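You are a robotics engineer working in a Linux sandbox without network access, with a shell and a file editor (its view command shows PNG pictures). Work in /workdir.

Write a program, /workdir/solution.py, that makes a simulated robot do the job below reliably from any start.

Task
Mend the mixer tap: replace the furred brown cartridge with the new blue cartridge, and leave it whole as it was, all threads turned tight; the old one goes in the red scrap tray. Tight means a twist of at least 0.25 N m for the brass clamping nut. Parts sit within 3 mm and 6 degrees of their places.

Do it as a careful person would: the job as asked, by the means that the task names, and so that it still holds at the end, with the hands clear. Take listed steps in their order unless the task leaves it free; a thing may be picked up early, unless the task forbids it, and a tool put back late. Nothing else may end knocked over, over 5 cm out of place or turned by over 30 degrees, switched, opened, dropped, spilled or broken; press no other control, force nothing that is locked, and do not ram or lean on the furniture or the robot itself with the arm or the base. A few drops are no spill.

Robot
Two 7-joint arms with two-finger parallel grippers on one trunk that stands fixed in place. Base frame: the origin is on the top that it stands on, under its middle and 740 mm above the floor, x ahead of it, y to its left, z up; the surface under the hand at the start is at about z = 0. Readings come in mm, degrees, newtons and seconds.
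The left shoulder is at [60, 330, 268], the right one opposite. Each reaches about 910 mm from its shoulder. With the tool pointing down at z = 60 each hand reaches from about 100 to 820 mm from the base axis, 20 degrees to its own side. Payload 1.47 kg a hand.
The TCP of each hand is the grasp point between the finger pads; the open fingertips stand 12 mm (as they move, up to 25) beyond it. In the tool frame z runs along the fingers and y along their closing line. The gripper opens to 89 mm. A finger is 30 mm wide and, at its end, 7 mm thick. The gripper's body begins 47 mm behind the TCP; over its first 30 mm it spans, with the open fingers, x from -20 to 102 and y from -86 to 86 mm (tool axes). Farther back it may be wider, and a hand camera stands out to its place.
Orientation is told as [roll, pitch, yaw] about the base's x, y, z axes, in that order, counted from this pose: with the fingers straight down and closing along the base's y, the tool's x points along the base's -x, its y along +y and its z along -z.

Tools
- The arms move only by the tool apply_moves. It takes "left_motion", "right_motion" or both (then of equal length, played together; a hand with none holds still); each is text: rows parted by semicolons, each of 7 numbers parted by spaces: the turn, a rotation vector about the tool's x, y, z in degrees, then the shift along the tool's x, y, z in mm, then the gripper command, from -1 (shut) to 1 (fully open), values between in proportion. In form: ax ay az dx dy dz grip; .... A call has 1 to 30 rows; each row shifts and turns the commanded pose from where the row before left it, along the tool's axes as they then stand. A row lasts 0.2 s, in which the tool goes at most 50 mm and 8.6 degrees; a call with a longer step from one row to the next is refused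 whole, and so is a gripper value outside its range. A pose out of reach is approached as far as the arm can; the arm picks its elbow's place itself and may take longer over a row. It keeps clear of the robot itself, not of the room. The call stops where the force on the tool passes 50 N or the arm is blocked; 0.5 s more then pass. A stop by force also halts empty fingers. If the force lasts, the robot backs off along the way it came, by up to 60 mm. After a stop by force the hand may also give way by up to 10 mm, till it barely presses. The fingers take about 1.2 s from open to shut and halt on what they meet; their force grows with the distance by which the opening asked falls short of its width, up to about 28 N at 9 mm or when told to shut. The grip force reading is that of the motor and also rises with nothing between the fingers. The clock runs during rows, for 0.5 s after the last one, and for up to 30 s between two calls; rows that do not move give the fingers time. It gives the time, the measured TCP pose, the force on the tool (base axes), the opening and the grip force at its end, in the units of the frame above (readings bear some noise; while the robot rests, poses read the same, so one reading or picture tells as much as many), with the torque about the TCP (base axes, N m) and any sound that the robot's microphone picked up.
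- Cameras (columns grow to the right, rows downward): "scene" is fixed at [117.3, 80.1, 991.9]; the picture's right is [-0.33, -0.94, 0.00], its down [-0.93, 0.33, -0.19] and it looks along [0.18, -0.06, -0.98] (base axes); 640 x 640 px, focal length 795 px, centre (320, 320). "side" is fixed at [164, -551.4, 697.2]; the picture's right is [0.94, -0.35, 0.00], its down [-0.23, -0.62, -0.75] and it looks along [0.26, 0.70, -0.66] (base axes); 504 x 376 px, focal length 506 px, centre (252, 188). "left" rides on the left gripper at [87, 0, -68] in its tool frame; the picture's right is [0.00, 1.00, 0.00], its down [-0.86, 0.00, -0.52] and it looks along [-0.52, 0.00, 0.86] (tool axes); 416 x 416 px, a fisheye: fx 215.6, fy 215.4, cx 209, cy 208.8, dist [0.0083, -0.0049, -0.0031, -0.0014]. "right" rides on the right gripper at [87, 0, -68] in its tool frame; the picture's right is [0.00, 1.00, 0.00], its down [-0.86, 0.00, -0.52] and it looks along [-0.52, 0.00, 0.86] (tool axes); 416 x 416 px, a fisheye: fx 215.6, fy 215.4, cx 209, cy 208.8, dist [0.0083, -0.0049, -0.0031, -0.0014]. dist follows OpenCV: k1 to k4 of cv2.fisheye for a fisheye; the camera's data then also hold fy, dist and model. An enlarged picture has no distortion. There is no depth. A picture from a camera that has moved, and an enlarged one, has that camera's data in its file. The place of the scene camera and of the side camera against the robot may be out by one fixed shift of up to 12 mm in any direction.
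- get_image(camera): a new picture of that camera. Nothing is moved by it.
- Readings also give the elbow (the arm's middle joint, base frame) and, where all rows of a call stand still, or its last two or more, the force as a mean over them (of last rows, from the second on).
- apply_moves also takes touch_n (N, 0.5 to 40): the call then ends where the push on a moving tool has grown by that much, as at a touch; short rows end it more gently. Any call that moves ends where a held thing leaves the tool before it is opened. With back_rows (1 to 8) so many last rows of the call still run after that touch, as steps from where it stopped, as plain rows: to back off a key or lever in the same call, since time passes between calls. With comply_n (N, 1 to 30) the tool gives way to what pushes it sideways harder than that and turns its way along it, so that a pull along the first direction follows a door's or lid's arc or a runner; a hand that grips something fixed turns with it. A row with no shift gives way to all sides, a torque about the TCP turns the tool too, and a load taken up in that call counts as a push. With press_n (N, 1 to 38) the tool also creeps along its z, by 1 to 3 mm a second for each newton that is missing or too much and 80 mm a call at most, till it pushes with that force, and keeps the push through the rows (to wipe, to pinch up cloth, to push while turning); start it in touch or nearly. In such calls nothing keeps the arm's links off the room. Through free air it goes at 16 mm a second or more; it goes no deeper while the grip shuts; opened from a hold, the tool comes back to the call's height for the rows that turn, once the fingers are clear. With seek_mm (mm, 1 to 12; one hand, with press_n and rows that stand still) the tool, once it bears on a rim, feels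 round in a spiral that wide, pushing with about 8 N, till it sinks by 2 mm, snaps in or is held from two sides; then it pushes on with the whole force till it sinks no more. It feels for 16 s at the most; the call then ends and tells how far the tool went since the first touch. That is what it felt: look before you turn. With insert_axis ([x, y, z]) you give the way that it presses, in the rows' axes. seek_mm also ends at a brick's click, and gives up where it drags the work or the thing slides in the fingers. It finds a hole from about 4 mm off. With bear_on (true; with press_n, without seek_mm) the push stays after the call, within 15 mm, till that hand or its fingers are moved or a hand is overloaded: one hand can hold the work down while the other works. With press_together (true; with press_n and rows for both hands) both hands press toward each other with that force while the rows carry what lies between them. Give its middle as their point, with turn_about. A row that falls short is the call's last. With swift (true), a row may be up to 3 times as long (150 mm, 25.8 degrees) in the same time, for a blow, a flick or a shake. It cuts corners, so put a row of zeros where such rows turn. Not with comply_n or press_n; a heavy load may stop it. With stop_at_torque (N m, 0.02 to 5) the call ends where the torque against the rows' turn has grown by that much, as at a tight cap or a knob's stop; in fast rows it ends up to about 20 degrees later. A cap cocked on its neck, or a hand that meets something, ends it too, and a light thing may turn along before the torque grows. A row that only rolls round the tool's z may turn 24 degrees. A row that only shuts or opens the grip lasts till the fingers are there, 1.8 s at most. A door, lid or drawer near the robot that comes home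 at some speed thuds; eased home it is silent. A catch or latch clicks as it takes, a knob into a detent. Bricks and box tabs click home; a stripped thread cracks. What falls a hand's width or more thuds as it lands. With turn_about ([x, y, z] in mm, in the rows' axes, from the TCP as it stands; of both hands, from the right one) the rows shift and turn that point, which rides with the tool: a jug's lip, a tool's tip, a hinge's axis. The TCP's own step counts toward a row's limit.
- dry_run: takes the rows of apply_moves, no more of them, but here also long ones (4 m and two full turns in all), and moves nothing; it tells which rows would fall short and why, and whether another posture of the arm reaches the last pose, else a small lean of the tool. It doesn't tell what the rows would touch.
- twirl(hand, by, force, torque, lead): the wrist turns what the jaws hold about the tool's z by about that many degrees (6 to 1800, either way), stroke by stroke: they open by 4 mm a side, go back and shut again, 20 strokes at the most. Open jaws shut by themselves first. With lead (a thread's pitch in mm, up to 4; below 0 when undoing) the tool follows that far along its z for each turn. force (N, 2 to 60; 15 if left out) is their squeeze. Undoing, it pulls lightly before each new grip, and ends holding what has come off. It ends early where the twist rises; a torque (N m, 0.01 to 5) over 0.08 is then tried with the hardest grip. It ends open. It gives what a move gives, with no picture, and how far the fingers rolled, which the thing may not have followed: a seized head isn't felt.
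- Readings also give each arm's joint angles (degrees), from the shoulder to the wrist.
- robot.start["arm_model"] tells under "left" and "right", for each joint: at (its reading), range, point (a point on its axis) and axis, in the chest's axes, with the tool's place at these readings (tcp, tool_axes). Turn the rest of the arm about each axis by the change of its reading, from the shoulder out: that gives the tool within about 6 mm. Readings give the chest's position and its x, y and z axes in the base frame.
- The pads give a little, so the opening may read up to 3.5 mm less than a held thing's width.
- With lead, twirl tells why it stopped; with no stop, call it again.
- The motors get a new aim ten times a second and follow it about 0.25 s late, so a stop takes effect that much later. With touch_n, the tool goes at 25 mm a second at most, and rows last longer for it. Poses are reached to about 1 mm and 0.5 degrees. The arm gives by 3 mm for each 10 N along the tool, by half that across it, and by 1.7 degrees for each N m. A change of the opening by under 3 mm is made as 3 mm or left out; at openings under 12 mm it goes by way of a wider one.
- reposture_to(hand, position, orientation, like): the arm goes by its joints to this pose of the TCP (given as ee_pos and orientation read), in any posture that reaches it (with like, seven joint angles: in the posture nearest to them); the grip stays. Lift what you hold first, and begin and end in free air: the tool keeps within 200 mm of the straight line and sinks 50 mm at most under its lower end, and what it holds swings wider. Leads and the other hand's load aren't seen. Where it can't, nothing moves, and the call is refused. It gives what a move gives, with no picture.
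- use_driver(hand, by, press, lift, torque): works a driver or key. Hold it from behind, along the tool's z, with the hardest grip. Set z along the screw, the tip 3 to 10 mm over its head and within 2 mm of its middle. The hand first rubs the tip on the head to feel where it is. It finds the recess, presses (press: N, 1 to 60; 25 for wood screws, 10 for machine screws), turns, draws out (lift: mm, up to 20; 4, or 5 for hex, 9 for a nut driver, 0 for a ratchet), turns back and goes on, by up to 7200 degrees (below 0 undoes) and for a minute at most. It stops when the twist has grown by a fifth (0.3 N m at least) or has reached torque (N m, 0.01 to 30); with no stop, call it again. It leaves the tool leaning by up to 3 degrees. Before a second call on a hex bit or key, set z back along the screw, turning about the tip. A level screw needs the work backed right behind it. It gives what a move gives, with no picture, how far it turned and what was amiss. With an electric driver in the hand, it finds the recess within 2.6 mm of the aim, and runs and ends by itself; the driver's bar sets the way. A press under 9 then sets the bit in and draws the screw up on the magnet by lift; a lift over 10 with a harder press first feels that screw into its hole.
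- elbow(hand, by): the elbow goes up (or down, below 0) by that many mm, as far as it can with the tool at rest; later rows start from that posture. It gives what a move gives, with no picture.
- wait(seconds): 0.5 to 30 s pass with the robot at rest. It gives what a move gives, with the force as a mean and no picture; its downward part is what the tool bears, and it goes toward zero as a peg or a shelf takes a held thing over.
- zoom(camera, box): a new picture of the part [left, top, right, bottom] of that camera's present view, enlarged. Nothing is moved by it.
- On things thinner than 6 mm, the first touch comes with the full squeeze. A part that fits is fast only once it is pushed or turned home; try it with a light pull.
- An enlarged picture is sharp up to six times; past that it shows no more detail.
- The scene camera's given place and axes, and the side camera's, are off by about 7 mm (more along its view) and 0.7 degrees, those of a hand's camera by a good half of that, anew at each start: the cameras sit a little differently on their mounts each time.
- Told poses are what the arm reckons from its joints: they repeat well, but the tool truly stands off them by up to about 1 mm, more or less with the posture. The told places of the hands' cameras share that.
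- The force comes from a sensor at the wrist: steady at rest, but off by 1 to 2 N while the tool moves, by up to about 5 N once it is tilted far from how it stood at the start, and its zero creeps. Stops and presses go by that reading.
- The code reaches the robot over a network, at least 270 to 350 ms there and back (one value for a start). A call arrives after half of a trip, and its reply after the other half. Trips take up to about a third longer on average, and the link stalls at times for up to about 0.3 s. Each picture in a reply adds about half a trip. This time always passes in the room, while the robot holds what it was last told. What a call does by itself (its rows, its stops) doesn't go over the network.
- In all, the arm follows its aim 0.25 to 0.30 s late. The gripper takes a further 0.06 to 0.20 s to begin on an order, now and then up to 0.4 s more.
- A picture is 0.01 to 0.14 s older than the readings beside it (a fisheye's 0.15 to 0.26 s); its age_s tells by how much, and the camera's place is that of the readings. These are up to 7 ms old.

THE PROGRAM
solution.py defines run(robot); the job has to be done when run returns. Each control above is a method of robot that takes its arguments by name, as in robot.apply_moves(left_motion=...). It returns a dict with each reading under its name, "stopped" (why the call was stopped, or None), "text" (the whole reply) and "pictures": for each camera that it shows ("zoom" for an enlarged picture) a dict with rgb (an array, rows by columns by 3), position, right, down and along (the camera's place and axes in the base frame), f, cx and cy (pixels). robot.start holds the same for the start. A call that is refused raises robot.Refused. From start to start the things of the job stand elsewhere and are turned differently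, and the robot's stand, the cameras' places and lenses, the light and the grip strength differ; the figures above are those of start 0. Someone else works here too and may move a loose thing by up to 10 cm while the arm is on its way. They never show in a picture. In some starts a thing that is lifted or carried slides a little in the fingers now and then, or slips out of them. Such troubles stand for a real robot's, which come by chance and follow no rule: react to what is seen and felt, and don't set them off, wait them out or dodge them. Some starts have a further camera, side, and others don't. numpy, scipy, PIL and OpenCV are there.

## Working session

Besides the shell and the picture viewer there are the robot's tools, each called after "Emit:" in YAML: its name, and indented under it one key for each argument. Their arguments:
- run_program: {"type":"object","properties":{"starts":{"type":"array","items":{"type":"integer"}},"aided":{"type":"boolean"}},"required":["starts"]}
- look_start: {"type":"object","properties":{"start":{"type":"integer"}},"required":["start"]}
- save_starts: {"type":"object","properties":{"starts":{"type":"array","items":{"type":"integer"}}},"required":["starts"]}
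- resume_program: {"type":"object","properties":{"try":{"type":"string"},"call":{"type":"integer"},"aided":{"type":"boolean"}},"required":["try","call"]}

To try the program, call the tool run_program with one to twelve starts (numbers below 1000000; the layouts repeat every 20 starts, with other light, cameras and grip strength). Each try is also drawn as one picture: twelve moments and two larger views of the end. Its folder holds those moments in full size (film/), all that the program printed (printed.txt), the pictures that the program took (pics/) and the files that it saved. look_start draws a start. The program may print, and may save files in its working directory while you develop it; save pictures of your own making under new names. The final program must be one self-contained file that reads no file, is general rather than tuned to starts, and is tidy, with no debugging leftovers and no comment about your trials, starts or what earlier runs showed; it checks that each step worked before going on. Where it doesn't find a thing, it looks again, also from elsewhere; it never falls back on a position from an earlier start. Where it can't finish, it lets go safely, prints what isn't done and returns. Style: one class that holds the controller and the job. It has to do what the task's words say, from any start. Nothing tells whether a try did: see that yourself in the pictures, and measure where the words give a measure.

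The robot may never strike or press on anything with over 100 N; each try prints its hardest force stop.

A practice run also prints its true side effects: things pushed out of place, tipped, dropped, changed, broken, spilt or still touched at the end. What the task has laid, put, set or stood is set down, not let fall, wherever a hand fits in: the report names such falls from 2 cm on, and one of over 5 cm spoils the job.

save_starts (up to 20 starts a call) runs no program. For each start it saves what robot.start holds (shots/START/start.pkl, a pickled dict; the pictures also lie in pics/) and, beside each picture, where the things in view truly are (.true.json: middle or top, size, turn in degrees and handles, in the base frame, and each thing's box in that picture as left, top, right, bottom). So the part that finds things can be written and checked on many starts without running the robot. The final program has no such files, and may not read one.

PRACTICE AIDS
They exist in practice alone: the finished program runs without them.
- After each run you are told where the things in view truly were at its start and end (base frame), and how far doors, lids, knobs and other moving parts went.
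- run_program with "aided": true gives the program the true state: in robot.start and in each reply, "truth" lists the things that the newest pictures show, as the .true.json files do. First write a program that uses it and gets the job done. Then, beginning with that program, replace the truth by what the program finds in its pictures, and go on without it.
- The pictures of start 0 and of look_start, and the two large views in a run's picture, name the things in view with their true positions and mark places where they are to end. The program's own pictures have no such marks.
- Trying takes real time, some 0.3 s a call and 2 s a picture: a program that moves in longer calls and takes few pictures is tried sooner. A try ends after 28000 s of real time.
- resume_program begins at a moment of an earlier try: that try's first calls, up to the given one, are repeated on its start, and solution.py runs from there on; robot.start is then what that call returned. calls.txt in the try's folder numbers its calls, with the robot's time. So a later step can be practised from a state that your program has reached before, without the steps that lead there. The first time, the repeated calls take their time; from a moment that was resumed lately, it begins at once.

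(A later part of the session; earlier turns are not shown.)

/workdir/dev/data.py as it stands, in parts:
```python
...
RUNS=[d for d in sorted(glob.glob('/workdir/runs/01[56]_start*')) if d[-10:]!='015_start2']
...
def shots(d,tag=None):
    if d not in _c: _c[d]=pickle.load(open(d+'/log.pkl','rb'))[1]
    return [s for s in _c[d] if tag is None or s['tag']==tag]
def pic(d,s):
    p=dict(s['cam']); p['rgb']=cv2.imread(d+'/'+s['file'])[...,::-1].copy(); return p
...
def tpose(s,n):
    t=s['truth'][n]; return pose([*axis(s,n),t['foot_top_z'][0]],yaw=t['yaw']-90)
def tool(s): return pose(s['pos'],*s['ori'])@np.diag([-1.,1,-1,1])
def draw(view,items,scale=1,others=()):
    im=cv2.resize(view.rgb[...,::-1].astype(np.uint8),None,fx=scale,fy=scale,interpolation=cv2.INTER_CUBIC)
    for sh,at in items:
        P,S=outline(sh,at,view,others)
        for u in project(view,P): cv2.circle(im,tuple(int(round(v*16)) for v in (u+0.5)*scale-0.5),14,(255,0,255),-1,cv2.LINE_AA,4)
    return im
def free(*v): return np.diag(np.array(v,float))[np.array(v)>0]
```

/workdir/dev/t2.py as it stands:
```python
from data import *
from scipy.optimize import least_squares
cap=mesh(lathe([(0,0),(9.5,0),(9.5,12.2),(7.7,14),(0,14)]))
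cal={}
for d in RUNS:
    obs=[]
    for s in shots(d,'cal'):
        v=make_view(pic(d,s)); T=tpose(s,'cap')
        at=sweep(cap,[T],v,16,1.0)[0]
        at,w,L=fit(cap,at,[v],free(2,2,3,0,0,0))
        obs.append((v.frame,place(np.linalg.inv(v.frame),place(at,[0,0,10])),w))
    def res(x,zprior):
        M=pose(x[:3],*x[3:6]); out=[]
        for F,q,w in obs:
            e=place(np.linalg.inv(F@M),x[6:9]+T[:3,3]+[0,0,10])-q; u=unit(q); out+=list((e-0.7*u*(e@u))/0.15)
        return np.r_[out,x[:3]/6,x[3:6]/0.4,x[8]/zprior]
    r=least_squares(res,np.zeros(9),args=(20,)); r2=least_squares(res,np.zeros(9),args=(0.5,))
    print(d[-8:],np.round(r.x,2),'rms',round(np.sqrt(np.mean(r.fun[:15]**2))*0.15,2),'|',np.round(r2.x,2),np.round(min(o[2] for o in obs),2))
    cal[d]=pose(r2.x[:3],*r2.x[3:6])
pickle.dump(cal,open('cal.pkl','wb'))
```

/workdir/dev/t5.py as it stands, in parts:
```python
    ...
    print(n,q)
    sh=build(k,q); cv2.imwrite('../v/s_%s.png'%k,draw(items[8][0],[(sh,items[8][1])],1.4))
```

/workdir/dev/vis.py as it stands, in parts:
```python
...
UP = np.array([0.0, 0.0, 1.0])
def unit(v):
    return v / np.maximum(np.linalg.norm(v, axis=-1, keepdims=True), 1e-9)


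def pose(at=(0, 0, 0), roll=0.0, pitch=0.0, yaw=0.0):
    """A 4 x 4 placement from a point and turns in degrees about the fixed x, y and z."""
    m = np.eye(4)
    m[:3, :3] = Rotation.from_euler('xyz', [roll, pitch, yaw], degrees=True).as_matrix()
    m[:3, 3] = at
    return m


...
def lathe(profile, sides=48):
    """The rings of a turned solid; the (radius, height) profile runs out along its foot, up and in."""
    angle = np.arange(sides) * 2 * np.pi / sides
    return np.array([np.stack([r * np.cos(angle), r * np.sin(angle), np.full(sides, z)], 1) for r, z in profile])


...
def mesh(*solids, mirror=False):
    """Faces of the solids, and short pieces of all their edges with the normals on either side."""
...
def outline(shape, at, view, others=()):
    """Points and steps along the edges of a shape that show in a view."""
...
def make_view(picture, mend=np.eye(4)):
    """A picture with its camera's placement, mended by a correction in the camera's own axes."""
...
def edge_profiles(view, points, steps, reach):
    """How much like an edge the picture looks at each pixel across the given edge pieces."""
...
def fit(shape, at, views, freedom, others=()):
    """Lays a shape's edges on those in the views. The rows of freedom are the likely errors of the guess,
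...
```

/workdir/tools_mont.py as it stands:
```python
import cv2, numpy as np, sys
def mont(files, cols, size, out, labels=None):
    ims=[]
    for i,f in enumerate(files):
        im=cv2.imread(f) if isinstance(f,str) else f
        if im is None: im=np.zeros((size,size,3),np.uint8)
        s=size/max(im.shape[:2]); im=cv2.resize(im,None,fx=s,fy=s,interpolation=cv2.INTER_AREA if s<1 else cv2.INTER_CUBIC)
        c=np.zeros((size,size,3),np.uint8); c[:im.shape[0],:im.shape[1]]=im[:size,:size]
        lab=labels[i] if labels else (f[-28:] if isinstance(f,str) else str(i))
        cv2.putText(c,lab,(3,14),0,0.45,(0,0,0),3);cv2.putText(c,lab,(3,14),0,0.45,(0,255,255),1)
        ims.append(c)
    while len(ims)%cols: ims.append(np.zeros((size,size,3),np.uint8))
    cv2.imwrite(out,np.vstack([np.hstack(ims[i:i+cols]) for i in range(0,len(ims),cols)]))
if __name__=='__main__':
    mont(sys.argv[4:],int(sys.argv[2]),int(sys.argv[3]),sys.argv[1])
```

View /workdir/v/a.png

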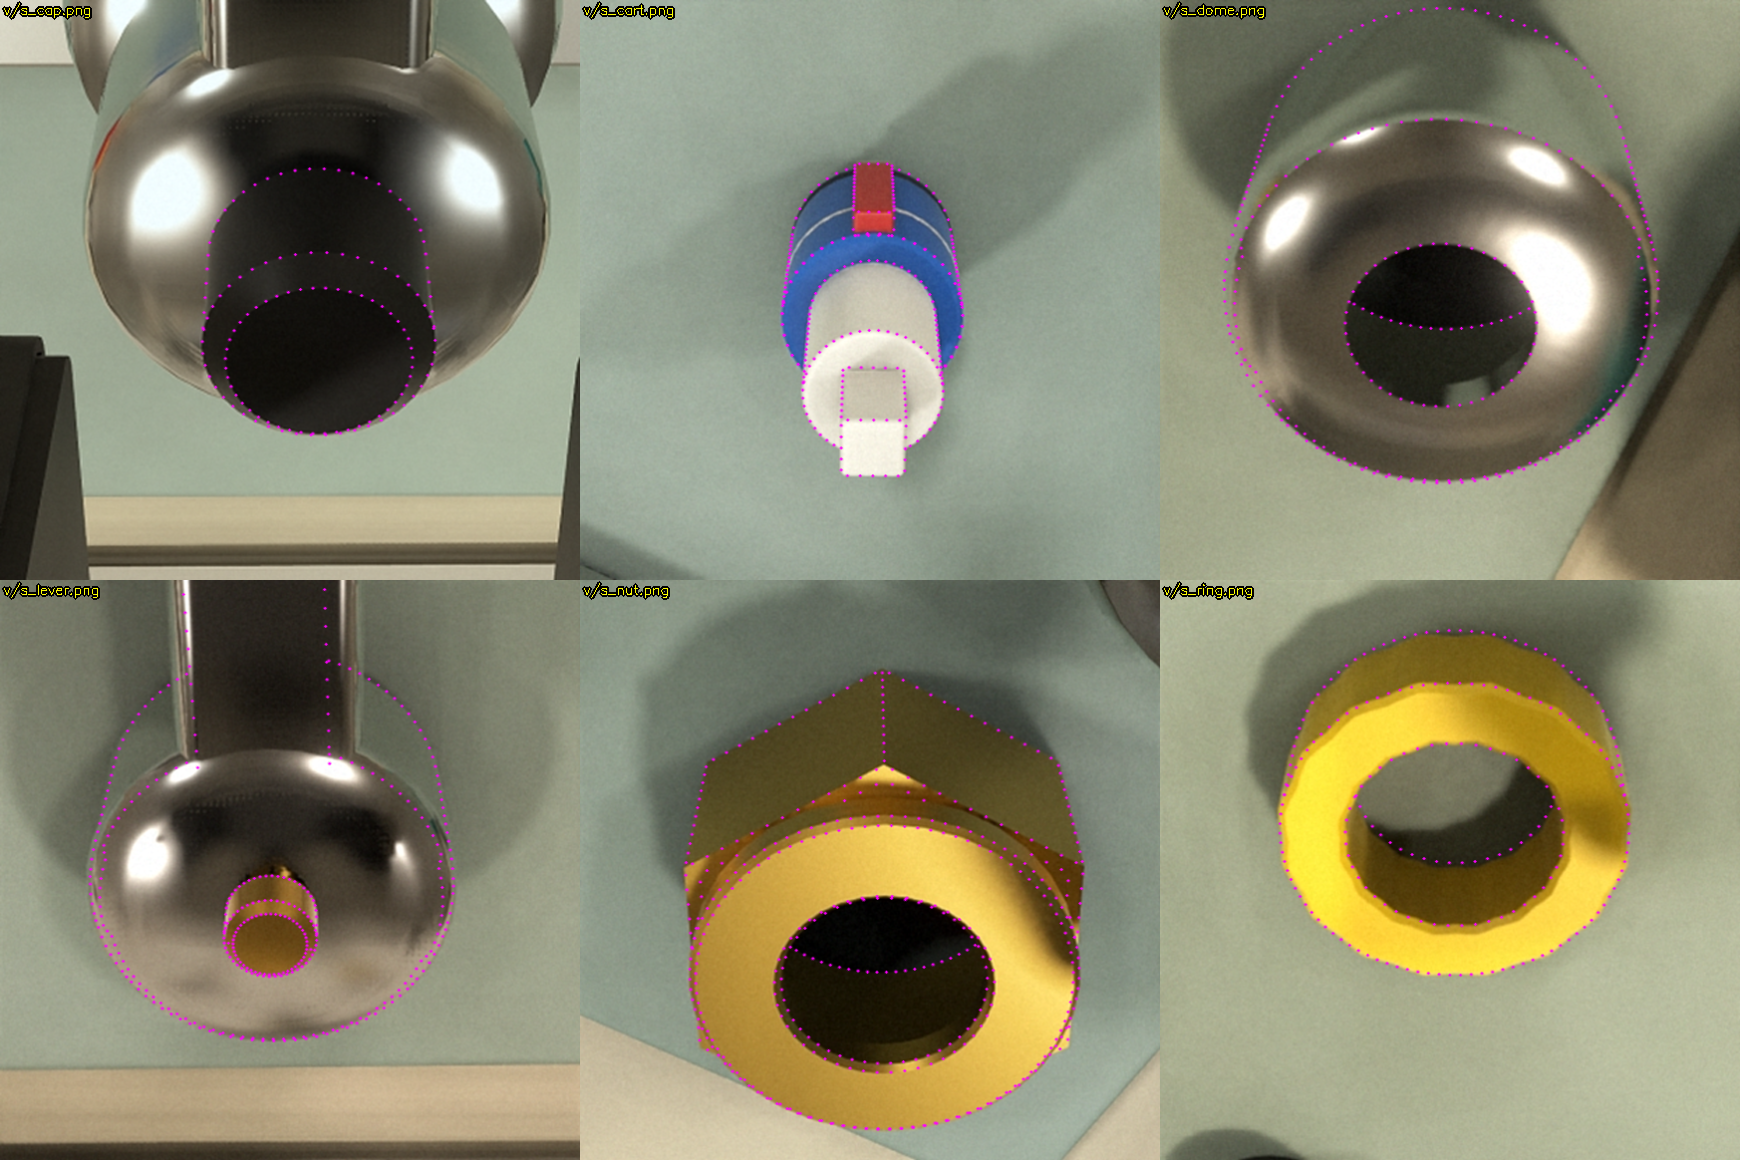

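```bash
cd /workdir/dev && cat > shapes.py <<'E'
from vis import *


def shoulder(radius, start, inner, top):
    return [(inner + (radius - inner) * np.cos(a), start + (top - start) * np.sin(a)) for a in np.linspace(0, np.pi / 2, 9)]


def bar(x, section):
    """The rings of a prism along x with the given (y, z) corners."""
    rim = np.array(section, float)
    middle = np.tile(rim.mean(0), (len(rim), 1))
    return np.array([np.c_[np.full(len(rim), at), ring] for ring, at in ((middle, x[0]), (rim, x[0]), (rim, x[1]), (middle, x[1]))])


def block(x, y, z):
    return bar(x, [(y[1], z[0]), (y[1], z[1]), (y[0], z[1]), (y[0], z[0])])


CART = mesh(lathe([(0, 0), (15, 0), (15, 35), (10.5, 35), (10.5, 62), (0, 62)]),
            block((-4.5, 4.5), (-4.5, 4.5), (62, 78.1)), block((14.5, 18.4), (-3.25, 3.25), (9.7, 34.3)))
SH = dict(
    cap=mesh(lathe([(0, 7), (5.5, 7), (5.5, 0), (9.5, 0), (9.5, 12), (7.5, 14), (0, 14)])),
    ring=mesh(lathe([(11.15, 0), (17.8, 0), (17.8, 11.8), (11.15, 11.8), (11.15, 0)])),
    dome=mesh(lathe([(25.2, 0), (27.6, 0), *shoulder(27.6, 34.2, 21.1, 40.5), (11.85, 40.5), (25.2, 36.5), (25.2, 0)]), mirror=True),
    nut=mesh(lathe([(23, 0), (24.7, 0), (24.7, 24), (23, 24), (23, 0)], 6),
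             lathe([(19.5, 0), (21.3, 0), (21.3, 28.4), (20.6, 29.1), (12, 29.1), (11.3, 28.4), (19.5, 26), (19.5, 0)])),
    lever=mesh(lathe([(0, 0), (20.8, 0), *shoulder(20.8, 19.8, 15.7, 24.9), (5, 24.9), (5, 29.9), (4, 30.9), (0, 30.9)]),
               bar((15, 77.5), [(9, 18.5), (9, 21.5), (7, 23.5), (-7, 23.5), (-9, 21.5), (-9, 18.5), (-7, 16.5), (7, 16.5)]), mirror=True),
    blue=CART, brown=CART)


def tip(gap):
    return float(np.interp(gap, [0, 12, 20, 30, 40, 50, 60, 75, 89], [25.0, 25.6, 25.7, 25.3, 24.6, 23.3, 21.4, 17.5, 12.3]))


def fingers(gap):
    end, half = tip(gap), gap / 2
    return mesh(block((-15.5, 15.5), (half, half + 7), (-45, end)), block((-15.5, 15.5), (-half - 7, -half), (-45, end)))
E
cat > t6.py <<'E'
from data import *
from shapes import *
cal=pickle.load(open('cal.pkl','rb'))
UPS=dict(cap=2.5,lever=4,ring=2,dome=16,nut=6,blue=42,brown=42)
ims=[]
for n in ('cap','lever','ring','dome','nut','blue'):
  E=[]
  for d in RUNS:
    for s in shots(d,n+'_over')+shots(d,n+'_lifted'):
        v=make_view(pic(d,s),cal[d]); T=tpose(s,n); H=tool(s); g=s['gap']
        G=H@pose([0,0,tip(g)+UPS[n]])@np.diag([1.,-1,-1,1])
        oth=[(fingers(g),H)]
        F=free(1.5,0.4,4,0.5,3,6 if n in('lever','blue') else 0); F=np.c_[F[:,:3]@H[:3,:3].T,F[:,3:]@H[:3,:3].T]
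        at,w,L=fit(SH[n],G,[v],F,oth)
        at,w,L=fit(SH[n],at,[v],F*0.4,oth)
        e=H[:3,:3].T@(at[:3,3]-T[:3,3]); rel=np.linalg.inv(H)@at
        yaw=(np.degrees(np.arctan2(at[1,0],at[0,0]))-(s['truth'][n]['yaw']-90)+180)%360-180
        tilt=np.degrees(np.arccos(at[2,2]))
        E.append([*e,yaw if n in('lever','blue') else 0,tilt-s['truth'][n]['tilt'],w,*rel[:2,3]])
        if np.abs(e).max()>2 or abs(E[-1][3])>3 or abs(E[-1][4])>2.5 or len(E)==3: print('  ',n,d[-8:],s['tag'],np.round(E[-1],2)); ims.append(draw(v,[(SH[n],at)],1,oth))
  E=np.array(E); print(n,len(E),'mean',np.round(E.mean(0),2),'\n     sd',np.round(E.std(0),2),'minw',E[:,5].min().round(2))
mont(ims[:20],5,340,'../v/a.png')
E
python3 t6.py
```

```text
   cap 5_start4 cap_over [-0.36 -0.38 -0.4   0.   -0.75  0.69 -2.3  -0.46]
cap 17 mean [ 0.47 -0.16 -0.69  0.   -0.12  0.72  0.12 -0.18] 
     sd [0.55 0.55 0.26 0.   0.56 0.04 0.91 0.62] minw 0.62
   lever 5_start3 lever_over [ 1.92 -1.9  -2.13 -0.96  0.92  0.5   0.68 -0.69]
   lever 5_start4 lever_over [ 1.11 -0.64 -0.39  0.81  1.02  0.53  2.11 -0.08]
   lever _start10 lever_lifted [ 2.5  -1.14 -0.85 -0.55  1.48  0.52  1.09 -0.86]
   lever 6_start5 lever_over [ 2.46  0.23 -1.07  0.87  1.51  0.51  2.11  0.58]
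   lever 6_start6 lever_lifted [ 2.1   0.96 -0.78  0.9   1.39  0.49  0.95  0.51]
   lever 6_start7 lever_over [ 1.72 -0.24 -2.19 -0.17  1.39  0.5   2.22 -0.09]
   lever 6_start9 lever_over [ 1.49 -0.36 -2.02 -0.26  1.61  0.5   2.54 -0.15]
lever 19 mean [ 1.51 -0.11 -1.27  0.16  1.32  0.51  1.36  0.02] 
     sd [0.52 0.64 0.54 0.79 0.21 0.01 0.71 0.56] minw 0.48
   ring 5_start1 ring_over [-2.44  0.07  1.68  0.    1.37  0.5  -2.17  0.49]
   ring 5_start3 ring_over [-2.3  -1.19  1.68  0.    1.96  0.56 -2.77 -1.03]
   ring 5_start4 ring_over [-3.09 -0.56  2.49  0.    2.69  0.54 -2.59 -0.42]
   ring _start10 ring_over [-3.08 -0.12  2.51  0.    1.86  0.56 -2.23 -0.27]
   ring _start10 ring_lifted [-2.08 -0.64  2.26  0.    1.53  0.53 -1.48 -0.99]
   ring _start13 ring_over [-3.19  0.53  2.04  0.    1.78  0.57 -3.44  0.87]
   ring _start13 ring_lifted [-3.47 -0.17  1.86  0.    1.9   0.56 -4.34 -0.7 ]
   ring _start15 ring_over [-2.88 -0.17  1.49  0.    2.58  0.52 -1.73  0.08]
   ring _start15 ring_lifted [-2.45 -0.32  1.65  0.    2.62  0.55 -2.03 -0.2 ]
   ring 6_start2 ring_over [-2.81 -0.71  1.88  0.    2.92  0.54 -3.57 -0.56]
   ring 6_start2 ring_lifted [-3.05 -0.53  2.58  0.    2.78  0.56 -3.07 -0.36]
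   ring 6_start5 ring_over [-2.4   0.02  2.74  0.    2.59  0.54 -1.6   0.25]
   ring 6_start5 ring_lifted [-1.83  0.78  2.55  0.    2.4   0.55 -1.18  0.88]
   ring 6_start6 ring_over [-2.49  0.14  2.84  0.    2.9   0.52 -2.24  0.14]
   ring 6_start6 ring_lifted [-2.53  0.94  2.99  0.    2.57  0.52 -2.44  0.47]
   ring 6_start7 ring_over [-3.08  0.05  2.5   0.    2.97  0.55 -3.43 -0.05]
   ring 6_start7 ring_lifted [-3.64 -0.18  2.38  0.    2.94  0.53 -3.47 -0.7 ]
   ring 6_start8 ring_over [-2.99  1.14  1.04  0.    2.01  0.52 -2.3   0.29]
   ring 6_start9 ring_over [-3.49  0.07  1.94  0.    2.64  0.53 -2.34  0.26]
   ring 6_start9 ring_lifted [-3.62 -0.09  2.05  0.    2.54  0.54 -3.07 -0.43]
ring 21 mean [-2.81 -0.    2.13  0.    2.34  0.54 -2.58 -0.11] 
     sd [0.52 0.58 0.49 0.   0.51 0.02 0.77 0.53] minw 0.5
   dome 5_start4 dome_over [ 0.33 -0.27 -0.17  0.    2.47  0.59 -3.67  0.07]
   dome _start13 dome_over [ 0.17  0.49 -1.03  0.    2.56  0.56 -0.16  0.92]
   dome 6_start5 dome_over [2.07 0.11 0.09 0.   2.72 0.55 1.37 0.32]
   dome 6_start5 dome_lifted [ 1.52 -0.08 -0.65  0.    2.77  0.58  1.48  0.4 ]
   dome 6_start6 dome_lifted [ 0.58  1.14 -0.05  0.    2.64  0.61  1.21  0.89]
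   dome 6_start7 dome_lifted [ 1.12 -0.65 -0.94  0.    2.51  0.6   1.51 -0.3 ]
   dome 6_start8 dome_lifted [ 1.58  1.13 -1.21  0.    2.65  0.52  0.75 -0.12]
   dome 6_start9 dome_over [ 0.28 -0.07 -1.09  0.    2.69  0.54  0.98  0.13]
   dome 6_start9 dome_lifted [ 0.39  0.22 -1.16  0.    2.61  0.52  1.06  0.07]
dome 21 mean [ 0.94  0.07 -0.83  0.    2.25  0.57  0.22  0.08] 
     sd [0.56 0.7  0.53 0.   0.57 0.03 1.39 0.48] minw 0.52
   nut 5_start1 nut_over [ 0.08 -0.62 -3.01  0.   -8.    0.28  0.47 -0.36]
   nut 5_start3 nut_over [-0.37 -1.32 -5.23  0.   -9.75  0.3   1.15 -0.43]
   nut 5_start4 nut_over [-0.67  0.63 -3.8   0.   -9.3   0.28  0.82 -0.1 ]
nut 21 mean [ 0.09 -0.05 -1.12  0.   -1.13  0.67 -0.08 -0.05] 
     sd [0.5  0.69 1.32 0.   3.24 0.16 0.94 0.4 ] minw 0.28
   blue 5_start1 blue_over [-7.1000e-01  4.9000e-01 -8.7000e-01 -1.7972e+02 -1.1000e-01  5.4000e-01
 -1.1900e+00  4.9000e-01]
   blue 5_start4 blue_over [-0.1  -0.04  0.35 -1.13  0.36  0.59  1.96 -0.84]
   blue _start11 blue_over [  -0.66    0.64    0.57 -179.33    0.21    0.59   -0.35    0.42]
   blue _start11 blue_lifted [-7.1000e-01  5.1000e-01  6.7000e-01 -1.7946e+02  4.5000e-01  6.1000e-01
  1.2000e-01  7.9000e-01]
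blue 25 mean [-3.000e-01 -1.000e-02 -1.600e-01 -2.182e+01  4.100e-01  6.100e-01
  1.200e-01  5.000e-02] 
     sd [6.800e-01 5.100e-01 6.300e-01 5.823e+01 4.400e-01 2.000e-02 8.500e-01
 6.400e-01] minw 0.54
```

View /workdir/v/a.png

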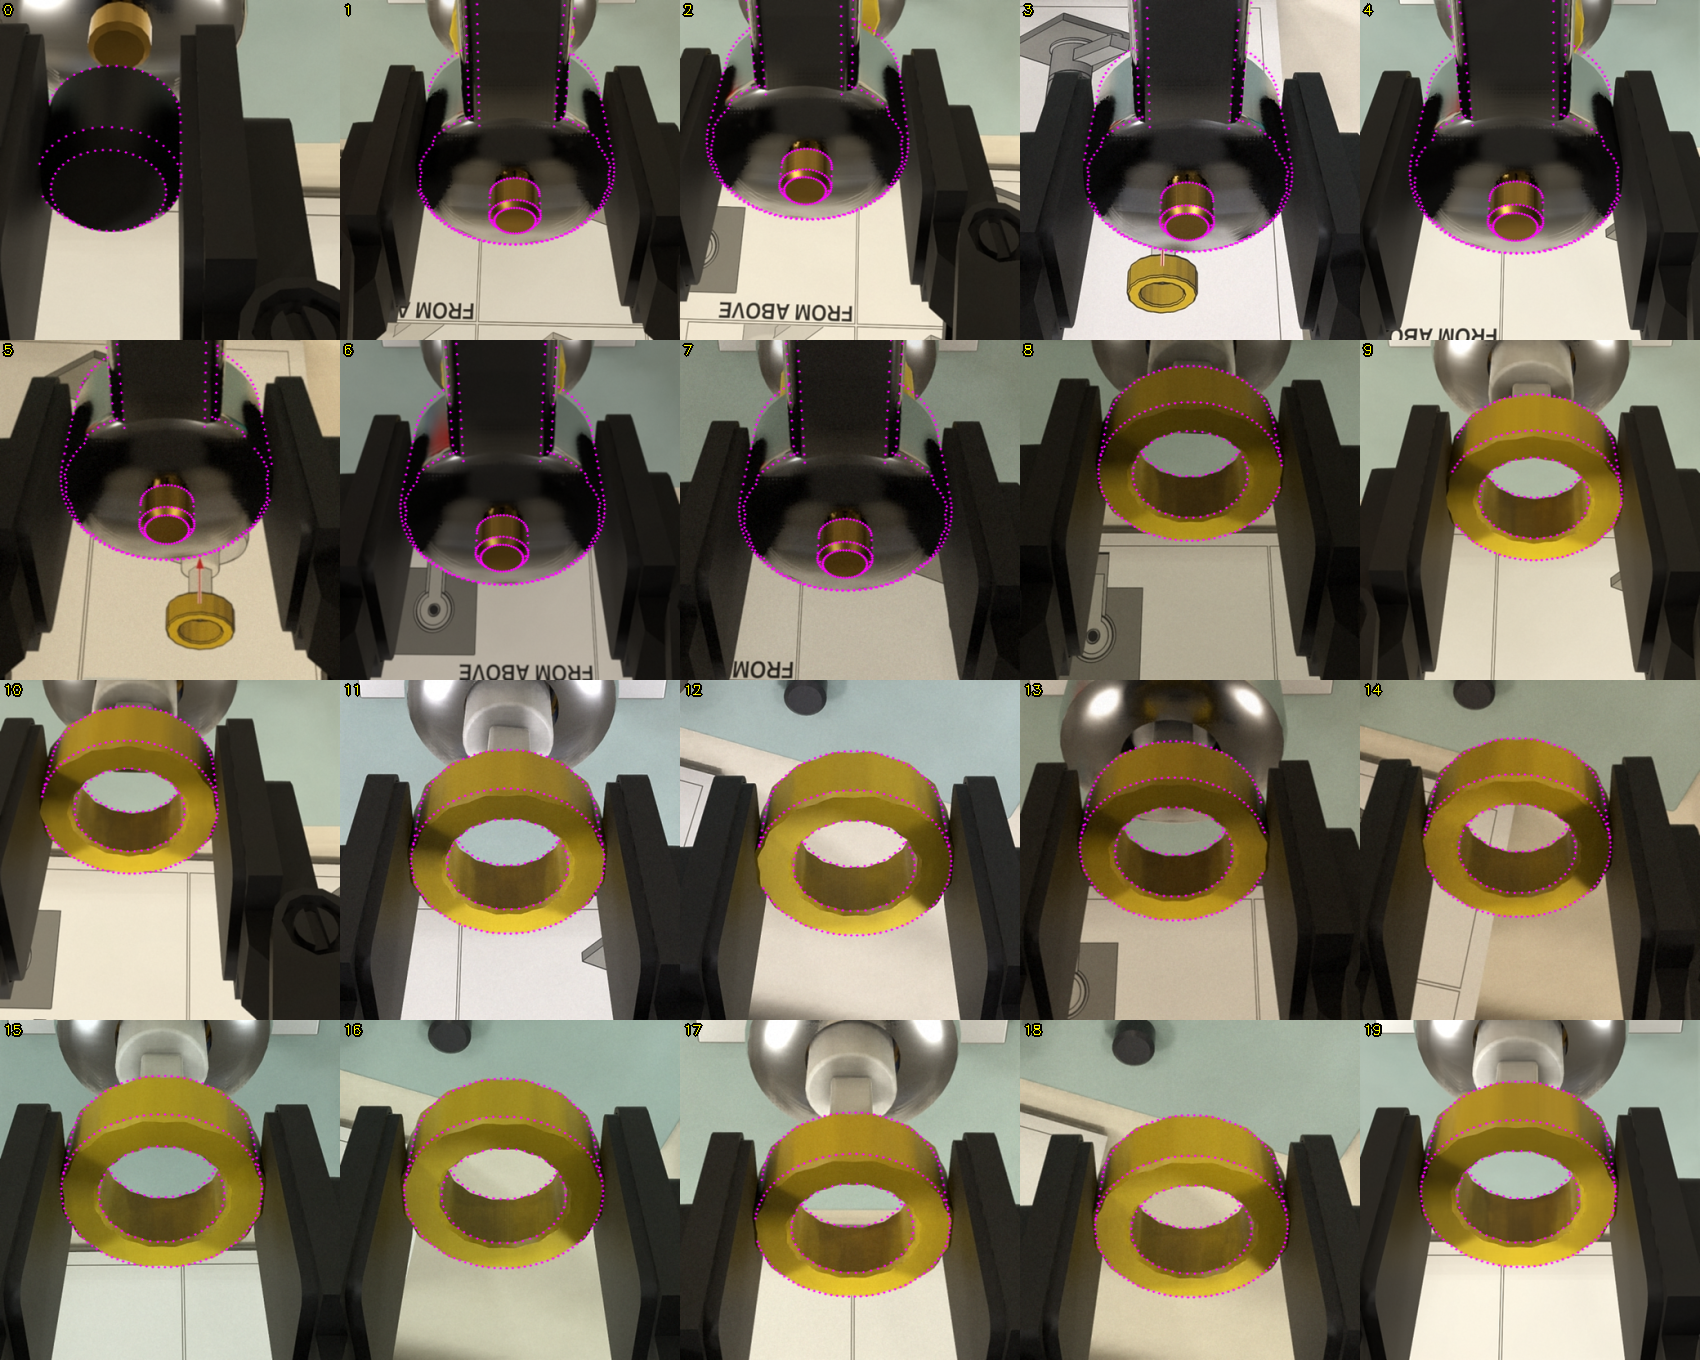

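```bash
cd /workdir/dev && sed -i 's/cal\[d\]=pose(r2.x\[:3\],\*r2.x\[3:6\])/cal[d]=pose(r2.x[:3],*r2.x[3:6]); cal[d,0]=r2.x[6:9]/' t2.py && python3 t2.py >/dev/null && cat > t7.py <<'E'
from data import *
from shapes import *
cal=pickle.load(open('cal.pkl','rb'))
P0=dict(
cap=dict(r=9.5,c=2,cz=2,h=14),
ring=dict(r=18,b=11.15,h=12,c=0.7,ci=0.7),
dome=dict(r=27.6,z0=34.2,r1=21.1,h=40.5,b=11.85,bi=25.2,bz=40.4),
lever=dict(r=20.8,z0=19.8,r1=15.7,h=24.9,p=5,ph=30.9,pc=1,w=9,wi=7,az=23.5,e=2,L=77.5))
def build(n,q):
    g=SimpleNamespace(**q)
    if n=='cap': return mesh(lathe([(0,0),(g.r,0),(g.r,g.h-g.cz),(g.r-g.c,g.h),(0,g.h)]))
    if n=='ring': return mesh(lathe([(g.b+g.ci,0),(g.r-g.c,0),(g.r,g.c),(g.r,g.h-g.c),(g.r-g.c,g.h),(g.b+g.ci,g.h),(g.b,g.h-g.ci),(g.b,g.ci),(g.b+g.ci,0)]))
    if n=='dome': return mesh(lathe([(g.bi,0),(g.r,0),*shoulder(g.r,g.z0,g.r1,g.h),(g.b,g.bz),(g.bi,g.h-4),(g.bi,0)]),mirror=True)
    if n=='lever': return mesh(lathe([(0,0),(g.r,0),*shoulder(g.r,g.z0,g.r1,g.h),(g.p,g.h),(g.p,g.ph-g.pc),(g.p-g.pc,g.ph),(0,g.ph)]),bar((15,g.L),[(g.w,18.5),(g.w,g.az-g.e),(g.wi,g.az),(-g.wi,g.az),(-g.w,g.az-g.e),(-g.w,18.5),(-7,16.5),(7,16.5)]),mirror=True)
def score(sh,at,v,o):
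    P,S=outline(sh,at,v,o); pr,ac,L=edge_profiles(v,P,S,8); return (gaussian_filter1d(pr,1.0,axis=1)[:,8]@L)/L.sum()
HH=dict(cap=7,ring=6,dome=20.3,lever=15.4)
for n in sys.argv[1:]:
    q=dict(P0[n]); items=[]
    for d in RUNS:
        for s in shots(d,n+'_stand')[:1]+shots(d,n+'_up')[:1]+(shots(d,n+'_hover')[:1] if n=='lever' else []):
            if s['truth'][n]['tilt']>0: continue
            v=make_view(pic(d,s),cal[d]); T=tpose(s,n); H=tool(s)
            if s['held']:
                T[2,3]=s['truth'][n]['centre'][2]-HH[n]; T[:2,3]+=cal[d,0][:2]; ray=unit(T[:3,3]-v.frame[:3,3]); a=unit(np.cross(ray,UP)); b=np.cross(ray,a)
                F=np.r_[[[*a*.6,0,0,0],[*b*.6,0,0,0]]]; o=[(fingers(s['gap']),H)]
            else: F=free(.7,.7,0,0,0,0); o=[]
            if n=='lever': F=np.r_[F,[[0,0,0,0,0,1]]]
            items.append([v,T,F,o,T])
    items=items[::2] if n=='lever' else items[:18]
    for it in range(5):
        sh=build(n,q); ws=[]
        for item in items:
            item[4],w,L=fit(sh,item[1],[item[0]],item[2],item[3]); ws.append(w)
        print(n,it,np.round(np.mean(ws),3),{a:round(b,2) for a,b in q.items()},flush=True)
        for key in q:
            ds=np.array([-1.4,-.9,-.5,-.25,0,.25,.5,.9,1.4])*(1 if it<2 else 0.4)*(0.4 if key in('c','pc','cz','ci') else 1)
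            sc=[]
            for dd in ds:
                sh=build(n,{**q,key:q[key]+dd}); sc.append(np.mean([score(sh,i[4],i[0],i[3]) for i in items])-abs(dd)*0.001)
            q[key]=round(float(q[key]+ds[np.argmax(sc)]),2)
    print(n,q)
    sh=build(n,q); i=[i for i in items if i[3]][2]; cv2.imwrite('../v/s_%s.png'%n,draw(i[0],[(sh,i[4])],1.4,i[3]))
E
rm ../v/s_*; (OMP_NUM_THREADS=1 python3 t7.py cap ring dome > /tmp/o1 &  OMP_NUM_THREADS=1 python3 t7.py lever > /tmp/o2; wait); cat /tmp/o1 /tmp/o2; cd ..; python3 tools_mont.py v/a.png 2 580 v/s_*.png
```

```text
cap 0 0.719 {'r': 9.5, 'c': 2, 'cz': 2, 'h': 14}
cap 1 0.712 {'r': 9.5, 'c': 1.9, 'cz': 2.0, 'h': 14.0}
cap 2 0.712 {'r': 9.5, 'c': 1.9, 'cz': 2.0, 'h': 14.0}
cap 3 0.721 {'r': 9.5, 'c': 1.94, 'cz': 2.04, 'h': 14.0}
cap 4 0.721 {'r': 9.5, 'c': 1.94, 'cz': 2.04, 'h': 14.0}
cap {'r': 9.5, 'c': 1.94, 'cz': 2.04, 'h': 14.0}
ring 0 0.636 {'r': 18, 'b': 11.15, 'h': 12, 'c': 0.7, 'ci': 0.7}
ring 1 0.645 {'r': 18.0, 'b': 11.15, 'h': 12.0, 'c': 0.8, 'ci': 0.7}
ring 2 0.645 {'r': 18.0, 'b': 11.15, 'h': 12.0, 'c': 0.8, 'ci': 0.7}
ring 3 0.65 {'r': 18.0, 'b': 11.15, 'h': 12.0, 'c': 0.8, 'ci': 0.74}
ring 4 0.649 {'r': 18.0, 'b': 11.15, 'h': 12.0, 'c': 0.76, 'ci': 0.74}
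ring {'r': 18.0, 'b': 11.15, 'h': 12.0, 'c': 0.76, 'ci': 0.74}
dome 0 0.465 {'r': 27.6, 'z0': 34.2, 'r1': 21.1, 'h': 40.5, 'b': 11.85, 'bi': 25.2, 'bz': 40.4}
dome 1 0.504 {'r': 27.6, 'z0': 34.2, 'r1': 21.1, 'h': 40.5, 'b': 11.85, 'bi': 25.2, 'bz': 40.9}
dome 2 0.508 {'r': 27.6, 'z0': 34.2, 'r1': 21.1, 'h': 40.5, 'b': 11.85, 'bi': 25.2, 'bz': 41.15}
dome 3 0.519 {'r': 27.7, 'z0': 34.3, 'r1': 21.2, 'h': 40.5, 'b': 11.85, 'bi': 25.2, 'bz': 41.15}
dome 4 0.518 {'r': 27.7, 'z0': 34.3, 'r1': 21.3, 'h': 40.5, 'b': 11.85, 'bi': 25.2, 'bz': 41.15}
dome {'r': 27.7, 'z0': 34.4, 'r1': 21.3, 'h': 40.5, 'b': 11.85, 'bi': 25.2, 'bz': 41.15}
lever 0 0.451 {'r': 20.8, 'z0': 19.8, 'r1': 15.7, 'h': 24.9, 'p': 5, 'ph': 30.9, 'pc': 1, 'w': 9, 'wi': 7, 'az': 23.5, 'e': 2, 'L': 77.5}
lever 1 0.456 {'r': 20.8, 'z0': 19.8, 'r1': 15.7, 'h': 24.9, 'p': 5.0, 'ph': 30.9, 'pc': 1.0, 'w': 8.1, 'wi': 7.0, 'az': 23.5, 'e': 2.0, 'L': 77.25}
lever 2 0.486 {'r': 20.8, 'z0': 19.8, 'r1': 15.7, 'h': 24.9, 'p': 5.0, 'ph': 30.9, 'pc': 1.0, 'w': 8.1, 'wi': 7.9, 'az': 22.6, 'e': 1.5, 'L': 77.0}
lever 3 0.49 {'r': 20.8, 'z0': 19.8, 'r1': 15.6, 'h': 24.9, 'p': 5.0, 'ph': 31.0, 'pc': 1.0, 'w': 8.1, 'wi': 7.9, 'az': 22.5, 'e': 1.6, 'L': 76.9}
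lever 4 0.496 {'r': 20.9, 'z0': 19.8, 'r1': 15.5, 'h': 24.9, 'p': 5.0, 'ph': 31.0, 'pc': 1.0, 'w': 8.1, 'wi': 7.9, 'az': 22.5, 'e': 1.7, 'L': 76.8}
lever {'r': 20.9, 'z0': 19.8, 'r1': 15.5, 'h': 24.9, 'p': 5.0, 'ph': 31.0, 'pc': 1.0, 'w': 8.1, 'wi': 7.9, 'az': 22.5, 'e': 1.6, 'L': 76.8}
```

View /workdir/v/a.png

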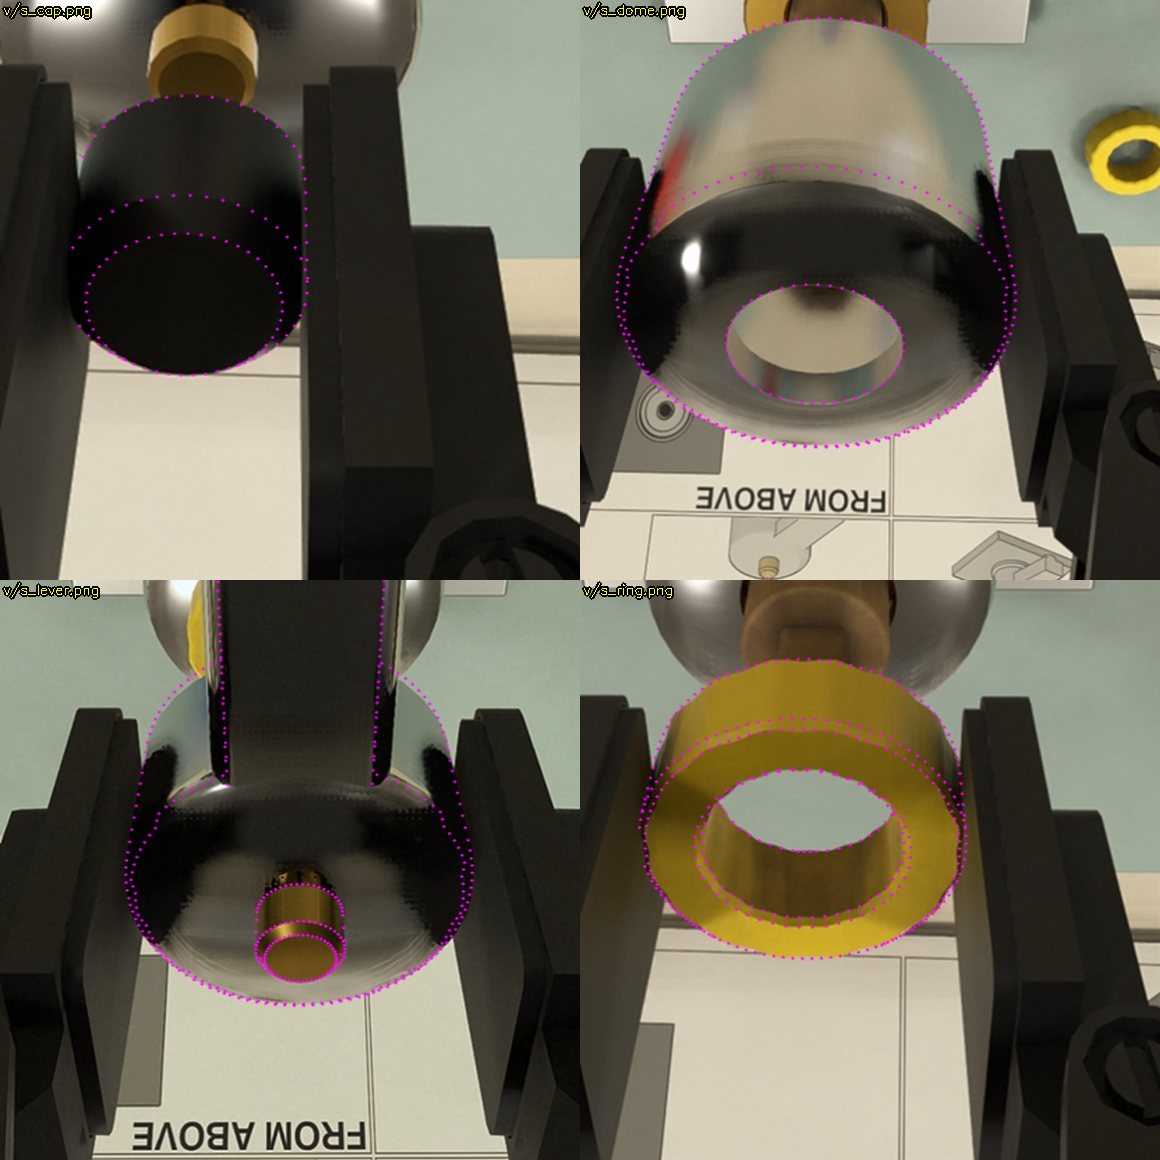

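```bash
cd /workdir/dev && python3 - <<'E'
s=open('shapes.py').read()
a=s.index("    ring=mesh"); b=s.index("    nut=mesh")
s=s[:a]+'''    ring=mesh(lathe([(11.9, 0), (17.25, 0), (18, 0.75), (18, 11.25), (17.25, 12), (11.9, 12), (11.15, 11.25), (11.15, 0.75), (11.9, 0)])),
    dome=mesh(lathe([(25.2, 0), (27.7, 0), *shoulder(27.7, 34.4, 21.3, 40.5), (11.85, 41.1), (11.85, 37), (25.2, 37), (25.2, 0)]), mirror=True),
'''+s[b:]
a=s.index("    lever=mesh"); b=s.index("    blue=CART")
s=s[:a]+'''    lever=mesh(lathe([(0, 0), (20.9, 0), *shoulder(20.9, 19.8, 15.5, 24.9), (5, 24.9), (5, 30), (4, 31), (0, 31)]),
               block((15, 76.8), (-8.1, 8.1), (16.5, 22.5)), mirror=True),
'''+s[b:]
open('shapes.py','w').write(s)
s=open('t6.py').read()
s=s.replace("e=H[:3,:3].T@(at[:3,3]-T[:3,3])","T[2,3]=s['truth'][n]['centre'][2]-SH[n].points[:,2].max()/2; T[:2,3]+=cal[d,0][:2]; e=H[:3,:3].T@(at[:3,3]-T[:3,3])").replace("shots(d,n+'_over')+shots(d,n+'_lifted'):","shots(d,n+'_over')+shots(d,n+'_up'):\n        if s['truth'][n]['tilt']>2: continue").replace("+180)%360-180","+90)%180-90").replace(" or len(E)==3","")
s=s.replace("ims=[]","ims=[]; np.set_printoptions(suppress=True)").replace("tilt=np.degrees(np.arccos(at[2,2]))","tilt=np.degrees(np.arcsin(at[:3,2]@H[:3,0]))").replace("tilt-s['truth'][n]['tilt']","tilt")
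open('t6.py','w').write(s)
E
python3 t6.py
```

```text
cap 24 mean [ 0.23 -0.13 -0.53  0.   -0.17  0.7   0.23 -0.18] 
     sd [0.3  0.4  0.4  0.   0.25 0.03 0.82 0.55] minw 0.62
lever 26 mean [ 0.84 -0.11 -0.77 -0.07 -0.81  0.54  0.97 -0.01] 
     sd [0.3  0.48 0.46 1.13 0.23 0.02 0.68 0.5 ] minw 0.51
ring 27 mean [-0.44 -0.05 -0.12  0.    0.05  0.68  0.19 -0.09] 
     sd [0.32 0.33 0.51 0.   0.18 0.02 0.72 0.48] minw 0.63
   dome _start11 dome_up [ 0.31 -0.14 -0.02  0.   -2.6   0.56  0.91 -0.37]
dome 27 mean [ 0.12 -0.11 -0.42  0.   -0.69  0.54 -0.07 -0.04] 
     sd [0.39 0.32 0.48 0.   0.68 0.01 1.46 0.47] minw 0.51
   nut 6_start8 nut_up [ 0.   -0.26 -8.73  0.    0.49  0.16  0.41 -0.08]
nut 23 mean [ 0.01 -0.03 -0.94  0.    0.03  0.7  -0.12  0.08] 
     sd [0.31 0.32 1.73 0.   0.23 0.12 0.67 0.4 ] minw 0.16
blue 14 mean [-0.23 -0.01  0.31 -0.29 -0.55  0.6   0.32 -0.12] 
     sd [0.58 0.48 0.62 0.57 0.89 0.02 0.91 0.58] minw 0.54
```

```bash
cd /workdir && python3 tools_mont.py v/a.png 3 600 $(for s in 8 11 12 13 14; do ls runs/016_start$s/*_survey.png | tail -1; done) runs/016_start12/*find_blue.png
```

```text
(no output)
```

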